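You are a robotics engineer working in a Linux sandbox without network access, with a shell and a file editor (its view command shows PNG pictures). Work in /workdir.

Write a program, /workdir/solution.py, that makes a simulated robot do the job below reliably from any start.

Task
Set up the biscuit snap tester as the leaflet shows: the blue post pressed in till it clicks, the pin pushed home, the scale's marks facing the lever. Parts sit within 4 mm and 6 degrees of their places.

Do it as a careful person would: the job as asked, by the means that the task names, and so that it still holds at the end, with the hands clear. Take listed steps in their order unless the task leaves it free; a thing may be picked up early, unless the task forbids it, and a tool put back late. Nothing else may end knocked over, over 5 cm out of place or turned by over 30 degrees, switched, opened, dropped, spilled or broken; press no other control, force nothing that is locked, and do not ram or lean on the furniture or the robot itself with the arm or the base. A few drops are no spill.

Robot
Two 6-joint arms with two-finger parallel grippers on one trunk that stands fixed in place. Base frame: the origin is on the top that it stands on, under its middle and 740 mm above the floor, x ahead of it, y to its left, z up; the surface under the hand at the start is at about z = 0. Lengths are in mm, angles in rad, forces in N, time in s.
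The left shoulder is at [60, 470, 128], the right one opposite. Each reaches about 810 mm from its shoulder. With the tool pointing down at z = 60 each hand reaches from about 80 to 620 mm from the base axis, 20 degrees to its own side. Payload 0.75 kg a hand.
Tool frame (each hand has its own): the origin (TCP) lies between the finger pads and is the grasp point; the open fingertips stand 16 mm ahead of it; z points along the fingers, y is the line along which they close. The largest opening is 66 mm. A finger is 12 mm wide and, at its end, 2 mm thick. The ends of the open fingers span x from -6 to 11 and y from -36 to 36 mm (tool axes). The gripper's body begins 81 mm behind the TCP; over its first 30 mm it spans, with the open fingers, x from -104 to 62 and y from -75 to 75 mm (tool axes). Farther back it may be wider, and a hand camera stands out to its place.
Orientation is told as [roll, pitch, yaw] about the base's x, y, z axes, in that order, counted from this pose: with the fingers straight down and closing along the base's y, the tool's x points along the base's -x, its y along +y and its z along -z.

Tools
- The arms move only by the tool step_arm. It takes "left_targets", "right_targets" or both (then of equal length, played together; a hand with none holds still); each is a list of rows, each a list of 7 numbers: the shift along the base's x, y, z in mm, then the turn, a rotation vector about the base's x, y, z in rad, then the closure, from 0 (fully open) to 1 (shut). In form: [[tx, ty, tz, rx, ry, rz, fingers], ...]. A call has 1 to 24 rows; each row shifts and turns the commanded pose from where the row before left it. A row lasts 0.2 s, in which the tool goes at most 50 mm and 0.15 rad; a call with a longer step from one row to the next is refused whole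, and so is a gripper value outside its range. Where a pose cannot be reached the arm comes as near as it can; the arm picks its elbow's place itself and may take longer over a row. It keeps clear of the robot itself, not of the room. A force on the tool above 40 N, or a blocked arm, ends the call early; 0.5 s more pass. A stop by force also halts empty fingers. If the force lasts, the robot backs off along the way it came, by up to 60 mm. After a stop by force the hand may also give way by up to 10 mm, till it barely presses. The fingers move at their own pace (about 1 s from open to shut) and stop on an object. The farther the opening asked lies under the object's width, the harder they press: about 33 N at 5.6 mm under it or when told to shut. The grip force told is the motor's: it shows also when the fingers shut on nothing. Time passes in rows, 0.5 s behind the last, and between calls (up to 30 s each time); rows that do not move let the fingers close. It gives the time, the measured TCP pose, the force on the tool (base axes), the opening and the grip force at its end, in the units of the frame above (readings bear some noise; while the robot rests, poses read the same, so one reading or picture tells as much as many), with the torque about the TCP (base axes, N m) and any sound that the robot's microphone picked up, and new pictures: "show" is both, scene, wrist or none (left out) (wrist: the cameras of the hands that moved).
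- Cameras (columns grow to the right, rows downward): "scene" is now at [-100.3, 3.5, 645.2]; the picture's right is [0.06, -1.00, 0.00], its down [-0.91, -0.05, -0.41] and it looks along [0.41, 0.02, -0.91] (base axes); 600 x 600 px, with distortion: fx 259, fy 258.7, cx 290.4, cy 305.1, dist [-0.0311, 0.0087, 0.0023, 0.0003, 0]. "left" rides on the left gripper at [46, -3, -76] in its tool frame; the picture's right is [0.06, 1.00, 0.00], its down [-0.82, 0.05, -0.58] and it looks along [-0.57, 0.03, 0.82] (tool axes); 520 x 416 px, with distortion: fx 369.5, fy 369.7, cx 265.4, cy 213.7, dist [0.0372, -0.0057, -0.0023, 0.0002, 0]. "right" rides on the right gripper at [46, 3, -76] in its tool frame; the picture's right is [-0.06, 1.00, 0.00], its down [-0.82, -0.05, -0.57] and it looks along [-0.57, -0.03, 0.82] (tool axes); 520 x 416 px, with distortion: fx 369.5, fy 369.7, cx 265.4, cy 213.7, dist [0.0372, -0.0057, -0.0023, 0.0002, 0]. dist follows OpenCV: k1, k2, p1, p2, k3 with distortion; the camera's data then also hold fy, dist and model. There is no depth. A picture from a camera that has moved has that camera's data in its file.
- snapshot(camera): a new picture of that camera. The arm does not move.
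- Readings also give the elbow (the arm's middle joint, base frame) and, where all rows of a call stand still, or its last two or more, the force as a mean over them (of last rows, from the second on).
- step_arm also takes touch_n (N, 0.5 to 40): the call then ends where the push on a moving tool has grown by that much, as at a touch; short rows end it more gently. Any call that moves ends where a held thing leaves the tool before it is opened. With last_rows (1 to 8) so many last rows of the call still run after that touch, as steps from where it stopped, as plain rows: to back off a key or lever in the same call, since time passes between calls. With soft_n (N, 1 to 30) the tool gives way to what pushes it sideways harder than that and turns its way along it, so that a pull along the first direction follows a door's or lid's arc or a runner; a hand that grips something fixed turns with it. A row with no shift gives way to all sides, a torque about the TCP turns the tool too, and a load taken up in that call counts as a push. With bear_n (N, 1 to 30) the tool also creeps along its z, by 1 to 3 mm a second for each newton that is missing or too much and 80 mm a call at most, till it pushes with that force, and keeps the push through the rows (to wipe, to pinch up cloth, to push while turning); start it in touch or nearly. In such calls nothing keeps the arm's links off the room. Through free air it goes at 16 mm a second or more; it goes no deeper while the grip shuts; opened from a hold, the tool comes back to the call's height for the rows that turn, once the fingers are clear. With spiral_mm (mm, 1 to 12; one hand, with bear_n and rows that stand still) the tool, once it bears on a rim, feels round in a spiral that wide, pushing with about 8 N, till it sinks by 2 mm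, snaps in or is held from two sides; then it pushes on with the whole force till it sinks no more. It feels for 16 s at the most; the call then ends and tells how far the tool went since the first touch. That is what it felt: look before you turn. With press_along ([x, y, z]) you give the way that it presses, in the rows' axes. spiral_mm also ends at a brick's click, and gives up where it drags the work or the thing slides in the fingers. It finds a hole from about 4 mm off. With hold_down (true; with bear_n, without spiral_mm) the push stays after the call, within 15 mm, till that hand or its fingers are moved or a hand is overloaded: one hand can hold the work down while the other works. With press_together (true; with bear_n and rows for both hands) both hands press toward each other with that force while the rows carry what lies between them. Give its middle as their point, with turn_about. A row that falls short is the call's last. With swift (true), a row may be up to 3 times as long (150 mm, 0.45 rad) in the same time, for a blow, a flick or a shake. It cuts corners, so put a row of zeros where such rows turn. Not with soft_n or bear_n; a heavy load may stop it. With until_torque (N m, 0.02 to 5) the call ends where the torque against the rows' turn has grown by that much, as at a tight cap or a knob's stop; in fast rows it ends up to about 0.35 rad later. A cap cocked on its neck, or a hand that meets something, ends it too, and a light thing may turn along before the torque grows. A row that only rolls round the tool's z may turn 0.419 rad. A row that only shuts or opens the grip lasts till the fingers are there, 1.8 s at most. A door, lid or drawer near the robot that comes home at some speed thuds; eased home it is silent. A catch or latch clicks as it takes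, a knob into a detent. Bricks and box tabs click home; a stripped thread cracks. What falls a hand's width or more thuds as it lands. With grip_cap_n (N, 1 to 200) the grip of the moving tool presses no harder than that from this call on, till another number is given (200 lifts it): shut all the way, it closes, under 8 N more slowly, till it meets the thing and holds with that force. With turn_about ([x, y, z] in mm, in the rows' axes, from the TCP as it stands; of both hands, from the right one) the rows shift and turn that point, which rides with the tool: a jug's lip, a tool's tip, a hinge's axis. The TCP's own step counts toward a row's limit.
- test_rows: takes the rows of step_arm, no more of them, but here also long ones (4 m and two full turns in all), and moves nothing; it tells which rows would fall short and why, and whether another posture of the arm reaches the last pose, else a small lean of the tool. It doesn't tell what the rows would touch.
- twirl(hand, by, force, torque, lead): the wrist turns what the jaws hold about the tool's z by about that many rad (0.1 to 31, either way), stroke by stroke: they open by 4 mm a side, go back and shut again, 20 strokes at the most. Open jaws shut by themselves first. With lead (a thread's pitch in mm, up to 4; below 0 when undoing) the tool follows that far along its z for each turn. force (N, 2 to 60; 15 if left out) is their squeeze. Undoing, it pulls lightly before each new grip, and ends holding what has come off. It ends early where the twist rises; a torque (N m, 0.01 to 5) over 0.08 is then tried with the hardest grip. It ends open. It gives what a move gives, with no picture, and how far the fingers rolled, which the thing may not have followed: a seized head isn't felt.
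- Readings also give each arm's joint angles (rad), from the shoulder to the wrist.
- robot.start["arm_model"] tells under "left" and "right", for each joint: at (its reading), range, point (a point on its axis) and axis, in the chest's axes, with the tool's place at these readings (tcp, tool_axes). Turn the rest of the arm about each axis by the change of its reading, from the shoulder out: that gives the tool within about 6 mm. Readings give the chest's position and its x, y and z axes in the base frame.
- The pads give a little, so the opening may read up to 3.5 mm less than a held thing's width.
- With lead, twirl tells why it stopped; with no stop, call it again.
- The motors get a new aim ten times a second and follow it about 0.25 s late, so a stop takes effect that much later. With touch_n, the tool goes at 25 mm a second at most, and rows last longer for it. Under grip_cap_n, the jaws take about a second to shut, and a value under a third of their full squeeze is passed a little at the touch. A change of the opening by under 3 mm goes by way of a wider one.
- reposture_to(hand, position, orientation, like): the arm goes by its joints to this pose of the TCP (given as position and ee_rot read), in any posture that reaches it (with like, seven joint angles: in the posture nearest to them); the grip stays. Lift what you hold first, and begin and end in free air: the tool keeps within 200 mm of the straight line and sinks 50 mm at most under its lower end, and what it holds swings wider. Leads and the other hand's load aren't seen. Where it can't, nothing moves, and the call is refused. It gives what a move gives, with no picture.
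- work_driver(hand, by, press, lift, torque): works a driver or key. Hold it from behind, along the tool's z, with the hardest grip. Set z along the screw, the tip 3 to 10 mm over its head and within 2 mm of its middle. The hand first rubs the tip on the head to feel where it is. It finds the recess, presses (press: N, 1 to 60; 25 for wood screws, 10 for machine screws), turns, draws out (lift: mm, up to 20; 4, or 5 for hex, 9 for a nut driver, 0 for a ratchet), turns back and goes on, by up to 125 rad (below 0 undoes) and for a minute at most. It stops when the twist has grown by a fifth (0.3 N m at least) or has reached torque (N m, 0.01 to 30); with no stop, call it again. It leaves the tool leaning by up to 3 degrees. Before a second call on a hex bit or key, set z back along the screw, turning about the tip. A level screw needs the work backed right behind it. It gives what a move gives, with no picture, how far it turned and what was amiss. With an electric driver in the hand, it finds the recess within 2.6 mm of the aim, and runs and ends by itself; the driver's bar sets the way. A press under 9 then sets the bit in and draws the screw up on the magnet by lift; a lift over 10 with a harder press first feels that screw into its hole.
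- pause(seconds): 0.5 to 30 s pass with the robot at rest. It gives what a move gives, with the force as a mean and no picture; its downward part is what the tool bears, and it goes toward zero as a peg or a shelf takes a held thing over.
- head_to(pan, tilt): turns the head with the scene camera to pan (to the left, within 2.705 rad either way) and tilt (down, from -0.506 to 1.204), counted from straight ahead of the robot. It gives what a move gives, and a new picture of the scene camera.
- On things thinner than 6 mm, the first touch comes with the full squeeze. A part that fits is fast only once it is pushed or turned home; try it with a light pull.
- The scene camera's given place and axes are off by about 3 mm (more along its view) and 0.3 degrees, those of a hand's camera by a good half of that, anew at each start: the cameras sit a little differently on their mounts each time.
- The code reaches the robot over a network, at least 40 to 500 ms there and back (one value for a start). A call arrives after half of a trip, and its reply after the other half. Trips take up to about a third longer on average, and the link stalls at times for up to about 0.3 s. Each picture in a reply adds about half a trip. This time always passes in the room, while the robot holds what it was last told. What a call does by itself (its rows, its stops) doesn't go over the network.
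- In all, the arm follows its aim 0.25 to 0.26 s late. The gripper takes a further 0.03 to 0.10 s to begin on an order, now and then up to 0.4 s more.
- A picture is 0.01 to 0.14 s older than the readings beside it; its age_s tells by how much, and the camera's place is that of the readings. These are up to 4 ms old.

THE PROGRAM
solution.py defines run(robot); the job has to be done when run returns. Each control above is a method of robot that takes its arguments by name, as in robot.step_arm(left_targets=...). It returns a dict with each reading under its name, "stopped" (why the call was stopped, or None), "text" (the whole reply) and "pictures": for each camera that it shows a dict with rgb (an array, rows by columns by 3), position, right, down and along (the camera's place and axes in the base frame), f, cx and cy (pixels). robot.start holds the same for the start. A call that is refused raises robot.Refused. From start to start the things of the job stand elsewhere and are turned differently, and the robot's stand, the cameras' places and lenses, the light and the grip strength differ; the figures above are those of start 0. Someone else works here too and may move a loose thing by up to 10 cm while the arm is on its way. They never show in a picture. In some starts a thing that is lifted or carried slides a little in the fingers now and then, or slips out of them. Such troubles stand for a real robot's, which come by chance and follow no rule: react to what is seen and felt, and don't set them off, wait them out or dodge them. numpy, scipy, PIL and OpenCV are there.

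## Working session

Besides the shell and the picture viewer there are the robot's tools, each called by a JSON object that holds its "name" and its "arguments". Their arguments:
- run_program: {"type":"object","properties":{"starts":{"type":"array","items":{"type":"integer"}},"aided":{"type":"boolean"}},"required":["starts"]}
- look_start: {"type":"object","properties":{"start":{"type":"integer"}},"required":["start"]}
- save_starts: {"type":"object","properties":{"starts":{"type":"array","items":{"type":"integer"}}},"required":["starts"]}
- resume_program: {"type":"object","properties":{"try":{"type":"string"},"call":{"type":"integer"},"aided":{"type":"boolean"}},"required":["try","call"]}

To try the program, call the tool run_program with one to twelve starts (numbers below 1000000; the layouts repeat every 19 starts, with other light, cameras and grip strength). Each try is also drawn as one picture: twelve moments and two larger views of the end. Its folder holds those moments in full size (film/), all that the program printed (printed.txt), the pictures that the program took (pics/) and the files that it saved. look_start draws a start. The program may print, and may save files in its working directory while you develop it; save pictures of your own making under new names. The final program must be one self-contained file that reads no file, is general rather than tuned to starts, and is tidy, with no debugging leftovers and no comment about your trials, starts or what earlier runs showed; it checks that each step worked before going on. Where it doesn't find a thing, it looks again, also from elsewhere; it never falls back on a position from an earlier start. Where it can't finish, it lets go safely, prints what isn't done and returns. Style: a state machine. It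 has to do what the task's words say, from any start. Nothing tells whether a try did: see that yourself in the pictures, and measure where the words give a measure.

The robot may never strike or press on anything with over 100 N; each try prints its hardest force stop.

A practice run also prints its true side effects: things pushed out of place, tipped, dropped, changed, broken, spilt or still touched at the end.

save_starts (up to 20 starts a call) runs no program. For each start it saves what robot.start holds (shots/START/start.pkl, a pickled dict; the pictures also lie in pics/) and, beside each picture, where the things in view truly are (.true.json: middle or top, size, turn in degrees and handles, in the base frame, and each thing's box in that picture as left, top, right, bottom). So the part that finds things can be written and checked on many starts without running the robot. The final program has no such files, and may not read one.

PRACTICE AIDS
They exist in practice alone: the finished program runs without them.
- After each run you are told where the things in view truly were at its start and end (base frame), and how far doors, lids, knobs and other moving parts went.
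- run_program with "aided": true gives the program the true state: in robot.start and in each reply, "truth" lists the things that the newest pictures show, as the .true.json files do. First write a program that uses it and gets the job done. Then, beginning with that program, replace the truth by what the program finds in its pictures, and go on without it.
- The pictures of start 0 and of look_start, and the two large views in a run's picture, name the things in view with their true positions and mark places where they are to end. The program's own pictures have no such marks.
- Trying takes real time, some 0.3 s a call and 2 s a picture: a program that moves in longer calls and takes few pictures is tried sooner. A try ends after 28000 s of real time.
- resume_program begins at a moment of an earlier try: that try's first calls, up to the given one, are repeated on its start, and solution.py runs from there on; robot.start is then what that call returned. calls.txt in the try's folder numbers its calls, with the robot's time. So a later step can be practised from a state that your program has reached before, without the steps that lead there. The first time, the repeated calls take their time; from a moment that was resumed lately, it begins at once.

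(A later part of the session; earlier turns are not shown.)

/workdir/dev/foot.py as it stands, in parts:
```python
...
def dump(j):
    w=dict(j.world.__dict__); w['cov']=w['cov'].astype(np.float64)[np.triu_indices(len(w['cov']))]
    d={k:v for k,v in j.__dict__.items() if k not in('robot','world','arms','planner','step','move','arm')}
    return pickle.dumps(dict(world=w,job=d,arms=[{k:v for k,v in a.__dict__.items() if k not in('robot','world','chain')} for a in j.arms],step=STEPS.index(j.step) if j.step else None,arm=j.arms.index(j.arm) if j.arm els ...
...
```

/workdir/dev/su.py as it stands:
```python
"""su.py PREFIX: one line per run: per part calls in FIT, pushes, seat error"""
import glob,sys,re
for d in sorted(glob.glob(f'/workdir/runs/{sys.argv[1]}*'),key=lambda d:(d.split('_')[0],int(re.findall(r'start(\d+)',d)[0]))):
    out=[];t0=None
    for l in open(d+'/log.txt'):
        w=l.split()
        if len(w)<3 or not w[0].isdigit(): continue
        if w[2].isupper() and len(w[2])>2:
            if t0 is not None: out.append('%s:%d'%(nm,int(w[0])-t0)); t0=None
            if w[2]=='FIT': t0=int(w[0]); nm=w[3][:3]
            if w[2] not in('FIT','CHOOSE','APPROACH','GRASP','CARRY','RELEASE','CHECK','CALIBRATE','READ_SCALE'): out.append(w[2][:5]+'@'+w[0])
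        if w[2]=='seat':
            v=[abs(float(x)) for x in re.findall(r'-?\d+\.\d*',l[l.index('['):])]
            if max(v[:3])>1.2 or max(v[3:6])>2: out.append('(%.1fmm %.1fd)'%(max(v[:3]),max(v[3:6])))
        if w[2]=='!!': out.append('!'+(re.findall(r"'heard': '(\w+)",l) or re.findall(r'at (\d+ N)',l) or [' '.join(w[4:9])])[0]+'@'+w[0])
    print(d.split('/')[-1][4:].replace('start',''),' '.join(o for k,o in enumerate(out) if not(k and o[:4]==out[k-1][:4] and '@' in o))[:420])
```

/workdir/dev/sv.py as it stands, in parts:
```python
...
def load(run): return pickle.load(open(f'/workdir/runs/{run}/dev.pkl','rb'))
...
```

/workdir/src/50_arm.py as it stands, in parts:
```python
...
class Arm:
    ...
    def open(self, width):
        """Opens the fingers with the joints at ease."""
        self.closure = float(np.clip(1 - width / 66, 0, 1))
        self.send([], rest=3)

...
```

```bash
cd /workdir && rm -rf runs/012*/pics; python3 dev/su.py 012; for s in 3 2 11; do echo; dev/lg 012_start$s 1 999 | grep EXP | sed 's/EXP //; s/\[\([-0-9.]*\), \([-0-9.]*\), \([-0-9.]*\)\]/F \1 \2 \3/' | cut -c1-90 | awk 'NR<=26'; done; grep -h reposture runs/012*/log.txt | head -3 | cut -c1-300
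```

```text
2 SURVE@0 sup:10 gui:27 !snap@108 piv:12 EXP@109 !pop@112 EXP@112 !snap@115 EXP@115 !pop@120 EXP@120 !snap@122 EXP@122 !pop@129 EXP@129 !snap@131 EXP@131 FINIS@136
3 SURVE@0 sup:11 gui:9 !snap@94 piv:12 EXP@95 !pop@97 EXP@97 !snap@100 EXP@100 !pop@104 EXP@104 !snap@105 EXP@106 !pop@107 EXP@107 !snap@108 EXP@108 !pop@113 EXP@113 !snap@116 EXP@116 FINIS@121
11 SURVE@0 sup:11 gui:13 !snap@88 piv:10 EXP@89 !pop@91 EXP@91 !snap@94 EXP@94 !pop@97 EXP@97 !snap@102 EXP@102 !stopped in row 3 (left@112 RECOV@112 !None {'stops so far': 1}@113 !pop@115 !None {'stops so far': 1}@116 !snap@141 !None {'stops so far': 1}@142 piv:24 EXP@142 !None {'stops so far': 1}@143 EXP@143 !pop@144 EXP@144 !None {'stops so far': 1}@145 EXP@146 !snap@147 EXP@147 !None {'stops so far': 1}@148 EXP@148 

95 heard snap
96 pop [0 0 1] 1.5 [-.6 -.3 .3 -.1 0 -.1] F -3.42 10.68 -11.93
97 pop [0 0 1] 3.0 pop [-1.3 -.2 2.6 0 0 -.1] F -1.41 4.22 -5.12
99 press 0 
100 press 2 snap
101 pop [-.9 -.3 0] 1.5 [-.7 .1 .2 0 .2 -.1] F .58 10.31 -6.15
102 pop [-.9 -.3 0] 3.0 [-.8 .1 .2 0 .1 -.1] F 5.24 13.5 -9.27
103 pop [-.9 -.3 0] 4.5 [-.8 .1 .2 0 .1 -.1] F 15.06 -3.68 .85
104 pop [-.9 -.3 0] 6.0 pop [-.8 1.9 .2 -.4 .1 -.9] F 12.83 10.01 -1.36
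106 press 0 
107 press 2 pop
108 press 4 snap
109 pop [-.3 .9 0] 1.5 [-.5 3 .1 .3 0 -.1] F -1.44 .85 -6.97
110 pop [-.3 .9 0] 3.0 [-.5 3 .1 .3 0 -.2] F 2.66 -11.74 -3.5
111 pop [-.3 .9 0] 4.5 [-.5 3 .1 .3 0 -.2] F 3.98 -13.71 -6.69
112 pop [-.3 .9 0] 6.0 [-.3 3.1 .2 .3 0 -.2] F 7.04 -22.7 -3.93
113 pop [-.3 .9 0] 7.5 pop [6.3 3.3 1.4 .2 -1.5 -.6] F 3.82 -12.39 .4
115 press 0 
116 press 2 snap

109 heard snap
110 pop [0 0 1] 1.5 [.4 -.1 .3 -.4 0 -.6] F -2.55 3.39 -8.99
111 pop [0 0 1] 3.0 [.5 -.1 .4 -.4 .1 -.6] F -3.59 5.62 -12.6
112 pop [0 0 1] 4.5 pop [1 .4 1.7 -.3 0 -.5] F -.38 .41 -5.03
114 press 0 
115 press 2 snap
116 pop [1 -.1 0] 1.5 [.7 .2 .4 0 -.3 -.3] F -4.93 1.37 -3.67
117 pop [1 -.1 0] 3.0 [.8 .3 .4 0 -.3 -.3] F -8.75 -.11 -.75
118 pop [1 -.1 0] 4.5 [.8 .4 .4 0 -.3 -.3] F -15.59 5.93 -3.87
119 pop [1 -.1 0] 6.0 [.6 2.1 .1 -.1 -.5 -.7] F -17.71 3.07 .43
120 pop [1 -.1 0] 7.5 pop [.8 6 .8 .2 -.9 -.4] F -18.1 1.62 2.87
122 press 0 snap
123 pop [-.1 -1 0] 1.5 [-.6 6.3 .4 .7 0 .2] F -.73 7.47 -4.73
124 pop [-.1 -1 0] 3.0 [-.6 6.3 .4 .7 0 .2] F -1.52 14.83 -1.79
125 pop [-.1 -1 0] 4.5 [-.6 6.3 .4 .7 0 0] F -4.23 23.13 -6.18
126 pop [-.1 -1 0] 6.0 [1.2 6.7 .5 1.1 -.1 -.2] F 1.13 18.18 -.86
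127 pop [-.1 -1 0] 7.5 [4.1 6.8 .9 1.3 -.7 -.3] F 1.35 19.47 -2.0
128 pop [-.1 -1 0] 9.0 [6.5 6.9 1.2 1.6 -1 -.4] F 1.04 23.66 -5.33
129 pop [-.1 -1 0] 10.5 pop [15 4.8 3.4 2.1 -2.2 -1.2] F 2.13 19.17 -6.53
131 press 0 snap

89 heard snap
90 pop [0 0 1] 1.5 [.3 .8 .1 .1 -.2 0] F -3.29 4.48 -7.12
91 pop [0 0 1] 3.0 pop [.1 1.4 1.2 .3 -.2 -.1] F 2.54 -1.92 -3.64
93 press 0 
94 press 2 snap
95 pop [0 -1 0] 1.5 [0 .7 -.1 .3 -.1 .2] F 4.3 .51 1.01
96 pop [0 -1 0] 3.0 [.1 .6 0 .2 0 .3] F .82 9.54 -1.38
97 pop [0 -1 0] 4.5 pop [.1 5.2 .8 1.1 .5 -.1] F 3.26 6.9 -.42
99 press 0 
100 press 2 
101 press 4 
102 press 6 snap
103 pop [-1 0 0] 1.5 [.1 .4 -3 .1 .1 -.4] F 1.6 2.98 -4.68
104 pop [-1 0 0] 3.0 [.2 .2 -3.1 0 .1 -.4] F 6.75 2.56 -3.86
105 pop [-1 0 0] 4.5 [.2 -.2 -3.3 0 .1 -.4] F 17.18 -3.88 -.83
106 pop [-1 0 0] 6.0 [.5 -.8 -3.2 -.2 .2 -.5] F 17.38 .64 -4.5
107 pop [-1 0 0] 7.5 [1.3 -1.3 -3.2 -.3 .1 -.6] F 20.87 .37 -4.21
108 pop [-1 0 0] 9.0 [1.6 -1.6 -3.3 -.3 0 -.6] F 29.78 -7.35 -.66
109 pop [-1 0 0] 10.5 [2.9 -1.4 -2.8 -.3 .1 -1.5] F 32.96 -6.88 2.86
110 pop [-1 0 0] 12.0 [4.6 -2.8 -3 -.6 -.3 -1.5] F 27.31 2.44 -2.45
111 pop [-1 0 0] 13.5 [5.5 -3.4 -3 -.6 -.5 -1.5] F 34.35 -1.57 .51
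142 heard snap
143 pop [0 0 1] 1.5 [.1 .6 .4 0 0 .1] F 3.53 -3.75 -3.85
144 pop [0 0 1] 3.0 pop [-.3 1.2 1.5 .1 .1 .3] F 3.63 -4.67 -2.92
146 press 0 
147 press 2 snap
 170   377   !! reposture_to None {'stops so far': 1} []
```

```bash
cd /workdir; cat > dev/ld.py <<'E'
import glob,pickle,sys,numpy as np
np.set_printoptions(precision=1,suppress=True,linewidth=200)
M=[pickle.load(open(f,'rb'))['moves'] for a in sys.argv[1:] for f in sorted(glob.glob(f'/workdir/runs/{a}*/dev.pkl'))]
pickle.dump(M,open('/tmp/moves.pkl','wb'))
mad=lambda v:1.48*np.median(np.abs(v-np.median(v)))
for j in range(6):
    R=[]
    for ms in M:
        for a,m in zip(ms,ms[1:]):
            if not m['free'] or not a['free'] or len(m['path'])>1 or a['side']!=m['side']: continue
            w=(m['path'][-1]-m['q0'])[j]*1e3
            if abs(w)<.1: R.append((0,0,(m['q']-m['q0'])[j]*1e3,0)); continue
            s=np.sign(w); rev=((m['o0']-m['q0'])[j]-m['edges'][:,j].mean())*s<0
            R.append((abs(w),rev,s*(m['q']-m['path'][-1])[j]*1e3,s*(m['o']-m['q'])[j]*1e3))
    R=np.array(R); o='j%d still rms %.1f |'%(j,np.sqrt((R[R[:,0]==0,2]**2).mean()))
    for lo,hi in((.1,4),(4,12),(12,40),(40,200)):
        for rev in(0,1):
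            r=R[(R[:,0]>=lo)&(R[:,0]<hi)&(R[:,1]==rev)]
            if len(r)>4: o+=' %s%d n%d e%.1f±%.1f L%.0f±%.1f'%('SR'[rev],hi,len(r),r[:,2].mean(),r[:,2].std(),r[:,3].mean(),r[:,3].std())
        o+=' |'
    print(o)
E
python3 dev/ld.py 011 012
```

```text
j0 still rms 0.9 | S4 n152 e0.1±2.2 L3±4.6 R4 n110 e1.1±2.5 L1±4.4 | S12 n85 e-1.7±3.9 L11±20.3 R12 n63 e-0.2±2.8 L3±6.0 | S40 n51 e-1.1±3.5 L4±6.2 R40 n50 e-0.0±3.2 L2±12.3 | S200 n47 e-4.5±12.7 L7±16.3 R200 n60 e-0.1±10.9 L3±7.0 |
j1 still rms 9.5 | S4 n22 e1.2±3.2 L14±14.3 | S12 n126 e-0.4±4.9 L15±14.7 R12 n14 e1.8±7.2 L13±15.5 | S40 n221 e-5.4±11.0 L27±24.4 R40 n101 e-3.1±9.1 L25±13.5 | S200 n112 e-1.9±11.5 L21±20.3 R200 n89 e-0.9±12.4 L20±16.6 |
j2 still rms 9.1 | S4 n37 e3.1±8.9 L4±15.5 R4 n15 e2.5±5.5 L-2±16.7 | S12 n110 e1.4±6.1 L10±16.5 R12 n73 e4.3±8.1 L4±16.5 | S40 n172 e0.1±6.8 L9±13.9 R40 n116 e2.6±6.1 L9±12.4 | S200 n110 e1.9±12.3 L7±17.6 R200 n95 e2.7±11.8 L8±14.6 |
j3 still rms 2.2 | S4 n215 e0.7±2.9 L3±8.7 R4 n179 e1.6±3.0 L1±7.3 | S12 n125 e-0.5±3.6 L5±10.0 R12 n166 e1.3±3.6 L3±8.6 | S40 n56 e-0.8±5.0 L6±10.7 R40 n65 e1.1±2.9 L5±6.6 | S200 n36 e-0.4±9.5 L1±15.8 R200 n71 e-1.5±9.0 L3±27.4 |
j4 still rms 3.3 | S4 n69 e1.7±3.9 L13±16.9 R4 n65 e3.3±8.1 L3±17.1 | S12 n138 e1.3±5.3 L15±18.3 R12 n112 e1.5±5.8 L-2±17.8 | S40 n198 e-0.3±6.6 L16±17.5 R40 n63 e1.3±6.3 L8±14.5 | S200 n197 e-0.6±8.5 L10±21.9 R200 n145 e0.9±10.5 L-0±19.2 |
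j5 still rms 3.0 | S4 n190 e0.3±3.4 L4±6.9 R4 n148 e-0.6±3.8 L2±6.3 | S12 n180 e-0.2±4.8 L5±8.1 R12 n139 e-0.7±4.7 L3±9.4 | S40 n97 e-0.8±5.3 L7±11.7 R40 n103 e-1.3±5.9 L3±10.2 | S200 n36 e-4.3±11.7 L6±14.5 R200 n85 e-3.7±10.7 L6±8.0 |
```

```bash
cd /workdir && sed -i "s/r\[:,2\].mean(),r\[:,2\].std(),r\[:,3\].mean(),r\[:,3\].std())/np.median(r[:,2]),mad(r[:,2]),np.percentile(abs(r[:,2]),90))/; s/ L%.0f±%.1f/ p%.0f/" dev/ld.py && python3 dev/ld.py '011_start[1234]' 012; python3 - <<'E'
import pickle,numpy as np
np.set_printoptions(precision=0,suppress=True,linewidth=200)
ms=pickle.load(open('/tmp/moves.pkl','rb'))[-2]
for m in ms[4:44]:
    f=lambda v:' '.join('%4.0f'%np.clip(x*1e3,-999,999) for x in v)
    print('%3d'%m['n'],'F' if m['free'] else 'c','want',f(m['path'][-1]-(m['path'][-2] if len(m['path'])>1 else m['q0'])),' miss',f(m['q']-m['path'][-1]),' lead',f(m['o']-m['q']))
E
```

```text
j0 still rms 0.9 | S4 n109 e0.0±1.8 p3 R4 n65 e0.1±2.2 p4 | S12 n62 e-0.8±3.1 p5 R12 n52 e0.0±2.2 p5 | S40 n42 e-1.5±2.6 p5 R40 n42 e-0.1±1.9 p5 | S200 n41 e-2.5±2.7 p9 R200 n51 e1.1±3.2 p10 |
j1 still rms 10.3 | S4 n17 e1.8±3.3 p5 | S12 n104 e-0.3±4.2 p7 R12 n11 e-0.1±9.1 p12 | S40 n148 e-0.4±3.3 p6 R40 n67 e-2.9±7.2 p12 | S200 n102 e-1.3±4.4 p11 R200 n72 e-1.2±10.0 p19 |
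j2 still rms 10.1 | S4 n30 e1.0±3.8 p8 R4 n13 e-0.5±4.3 p10 | S12 n92 e1.0±4.6 p8 R12 n61 e2.8±7.0 p11 | S40 n125 e0.5±4.7 p9 R40 n78 e2.6±6.6 p12 | S200 n86 e0.1±6.9 p14 R200 n80 e-0.1±9.7 p19 |
j3 still rms 2.3 | S4 n153 e0.5±3.1 p5 R4 n140 e1.8±3.4 p6 | S12 n89 e0.2±3.2 p5 R12 n142 e1.7±3.5 p6 | S40 n48 e-1.0±2.5 p6 R40 n56 e1.8±3.1 p5 | S200 n32 e-1.9±4.4 p17 R200 n61 e-0.7±5.1 p20 |
j4 still rms 3.5 | S4 n56 e1.2±3.9 p6 R4 n53 e3.1±4.7 p12 | S12 n112 e1.4±5.2 p8 R12 n95 e1.0±4.8 p9 | S40 n156 e-0.2±4.6 p8 R40 n46 e1.5±6.7 p10 | S200 n153 e-0.9±5.3 p12 R200 n107 e1.0±7.1 p12 |
j5 still rms 3.4 | S4 n130 e0.5±3.8 p6 R4 n111 e-1.5±2.8 p6 | S12 n145 e-0.4±4.5 p7 R12 n112 e-1.0±4.5 p7 | S40 n85 e-0.6±4.8 p8 R40 n88 e-0.8±5.3 p9 | S200 n35 e-2.7±7.2 p18 R200 n74 e-2.9±6.5 p13 |
 10 F want  111 -155  413   79 -342 -425  miss    1   -6   10   -1   -7    4  lead    2  -41   -4    3   -0   -7
 12 F want  -52   71  -72   13  -18 -131  miss   -2    1   -2    8   -2   -8  lead   -1   -7  -16   -5    2    1
 13 F want    0   13    0   -4    0    5  miss   -1   -2   -1   -9    2   -1  lead    2   -5   -8   -1    4    5
 14 F want    2   23   45   -3  -74   19  miss    2    1    0    0    2    3  lead    1   -6   -1   -2    0    2
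 16 F want    0    0   15   -9  -26    6  miss   -0    1   -0   -3    3    5  lead   -0  -25   -1    2   -3   -2
 17 F want    0    0    0    3   -3   -4  miss    0   -0   -1    8    1   -7  lead   -0  -24   -8   -2   -4    2
 18 F want    0    0    0   -8    0    6  miss    0    0   -1    4   -0   -2  lead   -1  -24   -8  -11    2    7
 19 F want    0    0    0   -5    2    3  miss   -0   -0   -1   -6    6    7  lead    0  -24   -7   -5    2    0
 20 F want   -4    0    0   19   -6  -18  miss    1   -0   -0   -2    2    1  lead   -3  -24   -8    1   -6   -3
 22 F want    0  -29  -31    6   59  -12  miss    1    2    2   -1   -4    3  lead    1  -44  -18    2    5   -6
 23 F want   -0    7   31   -1  -38    4  miss   -0   -0   -0   -0   -1   -4  lead   -1   -6   -1   -4   -5    3
 25 F want   39  112 -168  -94  177   33  miss   -2    4   -4   -0    6   -2  lead    3  -10  -11   -4   -2    5
 26 F want    0   20  -37    8   21  -15  miss    0   -6   15    1  -11    4  lead    0   -4  -26    0    9   -3
 28 F want    0    6    0   -3   -4    0  miss    0    3   -4    2   -1    0  lead    1   -7  -12   -6   -2   -1
 29 F want    0    0    0   -3    4   -1  miss   -0    1   -9    1   11   -1  lead    1  -27   -6   -8   -2   -2
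 30 c want    2    3   26   -4  -29    6  miss    0    6  -14   -1    0    3  lead    3  -13    9   -7   -8   -1
 31 c want    4   18  -22    3   12   -5  miss   -4   -6   -2   -2   -1    3  lead    7   -0  -24    2   -1   -5
 32 c want  -21  -85  177   61 -168  -11  miss   -3    1   -9  -10    6    3  lead    2  -46    3   10  -14   -5
 33 c want  -20  -49  124   56 -116  -20  miss   -3   -3   -5   -4   -5    3  lead    1  -41   -0    4   -3   -5
 37 F want    0  -23  -55    3   78   -7  miss    2    9  -18   -2    2    3  lead    0  -53   -9    2   -4   -5
 38 F want   22 -111  143   -5  -23   25  miss    3  -10   11   -8  -14    7  lead   -2  -43   -9    2    4   -7
 40 F want   -0   23   44  -19  -62   32  miss   -9  -16   -7    5    8   -7  lead    2    7   -2   -4   -4    0
 42 F want  -95  126  -79   47  -78 -147  miss    1   11    5    7  -13   -4  lead    1   -5  -21   -5    9    1
 43 F want   -4    4    0   -5    3    4  miss    4    1   -2   -7   13    4  lead   -3   -6  -11   -3    4    1
 44 F want   -1   64   51  -75 -116   89  miss    0   -5  -12    8    5   -7  lead   -4   -0    5  -11   -7    8
 46 F want    0   15   16  -12  -16   11  miss    2    1    3  -20   -3   23  lead   -4   -1    2    9   -4  -15
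 47 F want    4    0    0   -6    0    7  miss   -2   -0    1   19    0  -19  lead    2  -18   -5  -10   -1    3
 48 F want    0    0    0  -15   -4   14  miss    3    0   -1  -12    5    9  lead   -4  -18   -2    2   -9   -5
 50 F want    0  -55  -34   67   81  -77  miss    0   -9    5   20    1  -16  lead    2  -26  -14  -14    0    8
 51 F want   -0    3  204  -20 -203   50  miss    2   15   -9  -16    5   10  lead   -6  -16   11   -2  -14    1
 53 F want    0  152 -294   49  289  -88  miss   -1    1    1    7   -1   -2  lead   -3  -17   -4   -3   -5   -1
 54 F want    0   68 -131  -16   71   -1  miss   -1   -9   21   -7  -12    1  lead   -3   -8  -26   -2    7   -2
 55 F want    2   31  -65    4   37   -6  miss   -2    4   -7   -1    2    1  lead    0  -11  -19    4    5   -4
 57 F want    0    6    0    5   -1    0  miss    0    6   -7   -2   -0   -1  lead   -3  -17   -7    6   -1   -1
 58 F want    0    0   -5    1    8    0  miss   -1   -1   -2    6    2   -2  lead   -2  -29  -16   -0    3    1
 59 c want    2   -4   39  -10  -29    8  miss   -1   -0   -9    3    1   -2  lead    2  -42    3   -7   -4    3
 60 c want    7    6   10   -1   -6    6  miss   -5  -18   18   -6  -21   -1  lead    5    1  -24    1   18    2
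 61 c want   10   17  -20    8   14    4  miss   -6   -3  -16   -6    9   -1  lead    6  -14   -1    6   -7    2
 63 F want   -0  -28   43   -0  -15    3  miss   -1   22  -19   -3    8   -4  lead   -2  -63   13   -1  -11    5
 64 F want   -3   -8    0    4   14   -6  miss   -4  -19   21    3   -4    3  lead   -2  -44  -19   -0    4   -3
```

```bash
cd /workdir && cat dev/xik.py; python3 - <<'E'
import pickle,numpy as np
ms=pickle.load(open('/tmp/moves.pkl','rb'))[-2]
f=lambda v:' '.join('%5.0f'%(x*1e3) for x in v)
for m in ms:
    if m['n'] in(44,46,47,48,59,60,61,63,64): print(m['n'],'o',f(m['o']),' q',f(m['q']))
E
grep -E '^ *4[678][ .:]' runs/012_start2/calls.txt | cut -c1-600
```

```text
def run(robot):
    w=World(); a=Arm(robot,w,'left'); b=Arm(robot,w,'right'); b.park(); out=[]
    for goal in (pose((225,-40,170),rot(-90*DEG*Z)@DOWN),pose((300,250,170),rot(-40*DEG*Z)@DOWN)):
        a.travel(goal); a.glide(pose((0,0,-15))@goal); a.ease()
        for j,st in((4,.002),(0,.001),(5,.003)):
            for wig in(0,.010):
                rec=[]
                for k in range(14):
                    o=a.order+np.eye(6)[j]*st*(4 if k==0 else 1)
                    a.send([a.order-wig*np.eye(6)[1],o] if wig else [o]); rec.append(a.q.copy())
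                out.append((norm(a.chain.wrist(a.pose)),j,wig,np.array(rec)))
    pickle.dump(out,open('ik.pkl','wb'))
44 o  -623  -122  2387  -487   508   840  q  -620  -122  2382  -476   515   833
46 o  -622  -106  2403  -500   492   851  q  -618  -105  2401  -508   496   867
47 o  -613  -123  2398  -506   495   858  q  -616  -105  2403  -496   496   855
48 o  -617  -123  2399  -522   488   873  q  -613  -105  2401  -524   497   878
59 o -1231   957   492  -263  1422   453  q -1233   999   489  -255  1426   450
60 o -1226   988   493  -261  1417   457  q -1231   987   517  -262  1399   456
61 o -1221   987   481  -254  1415   461  q -1227  1001   482  -260  1422   458
63 o -1230   934   491  -264  1418   458  q -1228   997   478  -262  1429   453
64 o -1237   926   480  -256  1444   447  q -1235   970   499  -255  1439   450
46 108.9 s step_arm
47 110.6 s step_arm
48 112.0 s step_arm
```

```bash
cd /workdir && python3 - <<'E'
import pickle,numpy as np,itertools
M=pickle.load(open('/tmp/moves.pkl','rb')); PLAY=np.array([2.5,19,8,3,4.5,2])
for j in range(6):
    S=[]
    for ms in M:
        for m in ms:
            if not m['free']: continue
            p=np.r_[[m['q0']],m['path']]; w=(p[-1]-p[-2])[j]*1e3
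            if abs(w)<.1 or m['q'][2]<.75: continue
            S.append((np.ptp(p,axis=0).max()>.25,np.sign(w),(m['o']-m['q'])[j]*1e3,(m['q']-p[-2])[j]*1e3*np.sign(w)>.8))
    def ev(gf,g,h,b):
        e={1:0,-1:0};E=[]
        for far,s,l,mv in S:
            d=l-e[s]
            if far: c=(e[1]+e[-1])/2; c+=gf*(l-c-s*b); e={1:c+b,-1:c-b}
            elif mv: E.append(min(abs(d),15)); e[s]+=g*d; e[-s]+=h*d
        return np.sqrt(np.mean(np.square(E)))
    r=sorted((ev(*a),a) for a in itertools.product((.1,.3,.5,.7,1),(.1,.2,.35,.5,.7,1),(0,.1,.2,.35),PLAY[j]*np.array([.6,.8,1,1.2,1.5])))
    print(j,'now %.1f'%ev(1,1,0,.9*PLAY[j]),'best %.1f'%r[0][0],np.round(r[0][1],2),'common %.1f'%ev(.4,.4,.15,PLAY[j]),'mean',[round(np.median([l for f,s,l,mv in S[-250:] if s==k and mv]),1) for k in(-1,1)])
E
```

```text
0 now 4.2 best 3.6 [0.7  0.5  0.35 2.5 ] common 4.0 mean [np.float64(-3.0), np.float64(2.8)]
1 now 5.8 best 5.5 [ 1.    0.7   0.35 19.  ] common 7.3 mean [np.float64(-29.7), np.float64(2.6)]
2 now 7.0 best 6.2 [0.5  0.7  0.35 8.  ] common 6.5 mean [np.float64(-6.2), np.float64(11.3)]
3 now 4.2 best 3.7 [1.   0.35 0.35 1.8 ] common 4.5 mean [np.float64(-1.8), np.float64(2.4)]
4 now 6.2 best 5.6 [0.7  0.7  0.35 4.5 ] common 6.4 mean [np.float64(-7.3), np.float64(-1.9)]
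5 now 5.4 best 4.9 [0.7  0.5  0.35 3.  ] common 5.4 mean [np.float64(-3.0), np.float64(1.8)]
```

```bash
cd /workdir && dev/lg 011_start8 294 336 | grep -v 'see#.*\(holder\|large\|lever\)' | sed -E 's/push \[[^]]*\] miss \[[^]]*\]/push/' | cut -c1-130; python3 - <<'E'
import pickle,numpy as np
np.set_printoptions(precision=2,suppress=True,linewidth=200)
for m in pickle.load(open('/workdir/runs/011_start8/dev.pkl','rb'))['moves']:
    if m['n'] in(330,334): print(m['n'],m['o'],m['q'])
E
```

```text
294 see#234 p64 pin sc .82 sur 0 len 356 [.1 -.2 .5 -.4 0 -.3]
294 SET_DOWN pin right
297 trim 3 calls .7 [1.3 2.7 14.9 1.4 1.5 -.5] -> [0 1.4 -.8 -.1 .1 .1]
298 push F [-.4, -5.78, 1.94] at [137.3 -63 21.4]
299 push F [1.13, -1.11, 4.69] at [136.9 -63.6 21.2]
299 RELEASE pin right
301 open 32.0 32.4
303 CHECK pin right
304 see#236 p65 pin sc .77 sur 10 len 424 [-9.3 .8 .5 -.8 1.3 -8.3]
304 CHOOSE pin right
305 plan pin left w 18 lean 4 cost 1.4 [141 -60.2 21.7] spot None
305 APPROACH pin left
308 see#238 p66 pin sc .84 sur 7 len 421 [-.5 -.2 .1 -1.1 0 -.1]
308 see#240 p66 base sc .73 sur 2 len 268 [0 -.1 .6 -.6 .1 .1]
308 plan pin left w 18 lean 4 cost 1.4 [141.1 -60.3 21.8] spot None
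308 GRASP pin left
310 trim 1 calls .9 [-.2 -1.5 -7.1 .3 .1 -.2] -> [-.1 1.3 .6 -.7 .4 .1]
312 see#241 p67 pin sc .83 sur 6 len 474 [-.1 -.3 .5 -.9 0 0]
313 trim 1 calls .2 [-.6 -1 -7.1 .2 -.6 .1] -> [.1 .1 .2 -.2 -.2 .2]
314 shut 16.2 33.4
315 CARRY pin left
317 see#243 p68 base sc .62 sur 33 len 698 [-.7 1 1.7 2.2 .5 .4]
317 see#245 p68 pivot sc .33 sur 14 len 678 [2.3 .2 -.1 -.3 .6 .2]
317 see#247 p68 pin sc .91 sur 1 len 320 [0 -.3 .3 -1.1 0 -.1]
317 FIT pin left
321 trim 4 calls 1.8 [3.9 -25.5 -2.7 -2 -.7 .1] -> [-1.8 -3.6 -.1 -.5 2.4 .5]
322 see#248 p69 base sc .70 sur 33 len 765 [4.2 -2.8 .7 .2 -.7 -.2]
322 see#250 p69 pivot sc .69 sur 37 len 455 [-.3 -.1 -3.5 .9 .1 -.7]
322 see#252 p69 pin sc .91 sur 0 len 320 [0 -.2 .2 -.1 0 .1]
330 trim 8 calls 2.7 [-5.7 -6.6 1.9 -.8 2.8 .5] -> [-1.4 -2.9 .7 .2 2 .3]
331 push F [8.89, 30.76, -1.02] at [-1.4 -38.4 2.4 .6 .2 .4]
332 push F [10.77, 28.29, 1.13] at [-1.5 -34.1 2.7 .6 -.2 .2]
333 push F [8.45, 31.26, .84] at [-2.3 -29.2 2.4 .7 .2 .2]
334 !! step_arm None {'heard': 'pop'} []
334 push F [6.64, 24.71, -.97] at [6.8 -4.6 4.7 1 .2 -1.8]
335 !! step_arm stopped in row 7 (left hand): the force on the tool passed its limit at 40 N (the readings are from after the stop
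335 RECOVER pin left
336 !! step_arm None {'stops so far': '1, the hardest at 40 N'} []
330 [-1.03  0.57  1.23 -0.21  1.08  1.2 ] [-0.93  0.58  1.21 -0.17  1.11  1.19]
334 [-1.08  0.64  1.12 -0.22  1.16  1.15] [-1.    0.64  1.1  -0.19  1.19  1.15]
```

```bash
cd /workdir; wc -l src/*
```

```text
   85 src/10_math.py
   56 src/15_kinematics.py
  150 src/20_shapes.py
   59 src/21_models.py
  137 src/22_parts.py
  226 src/30_vision.py
   70 src/40_belief.py
   66 src/45_world.py
  218 src/50_arm.py
   91 src/60_plan.py
   85 src/70_eyes.py
  118 src/75_search.py
  158 src/78_fit.py
  334 src/80_job.py
 1853 total
```

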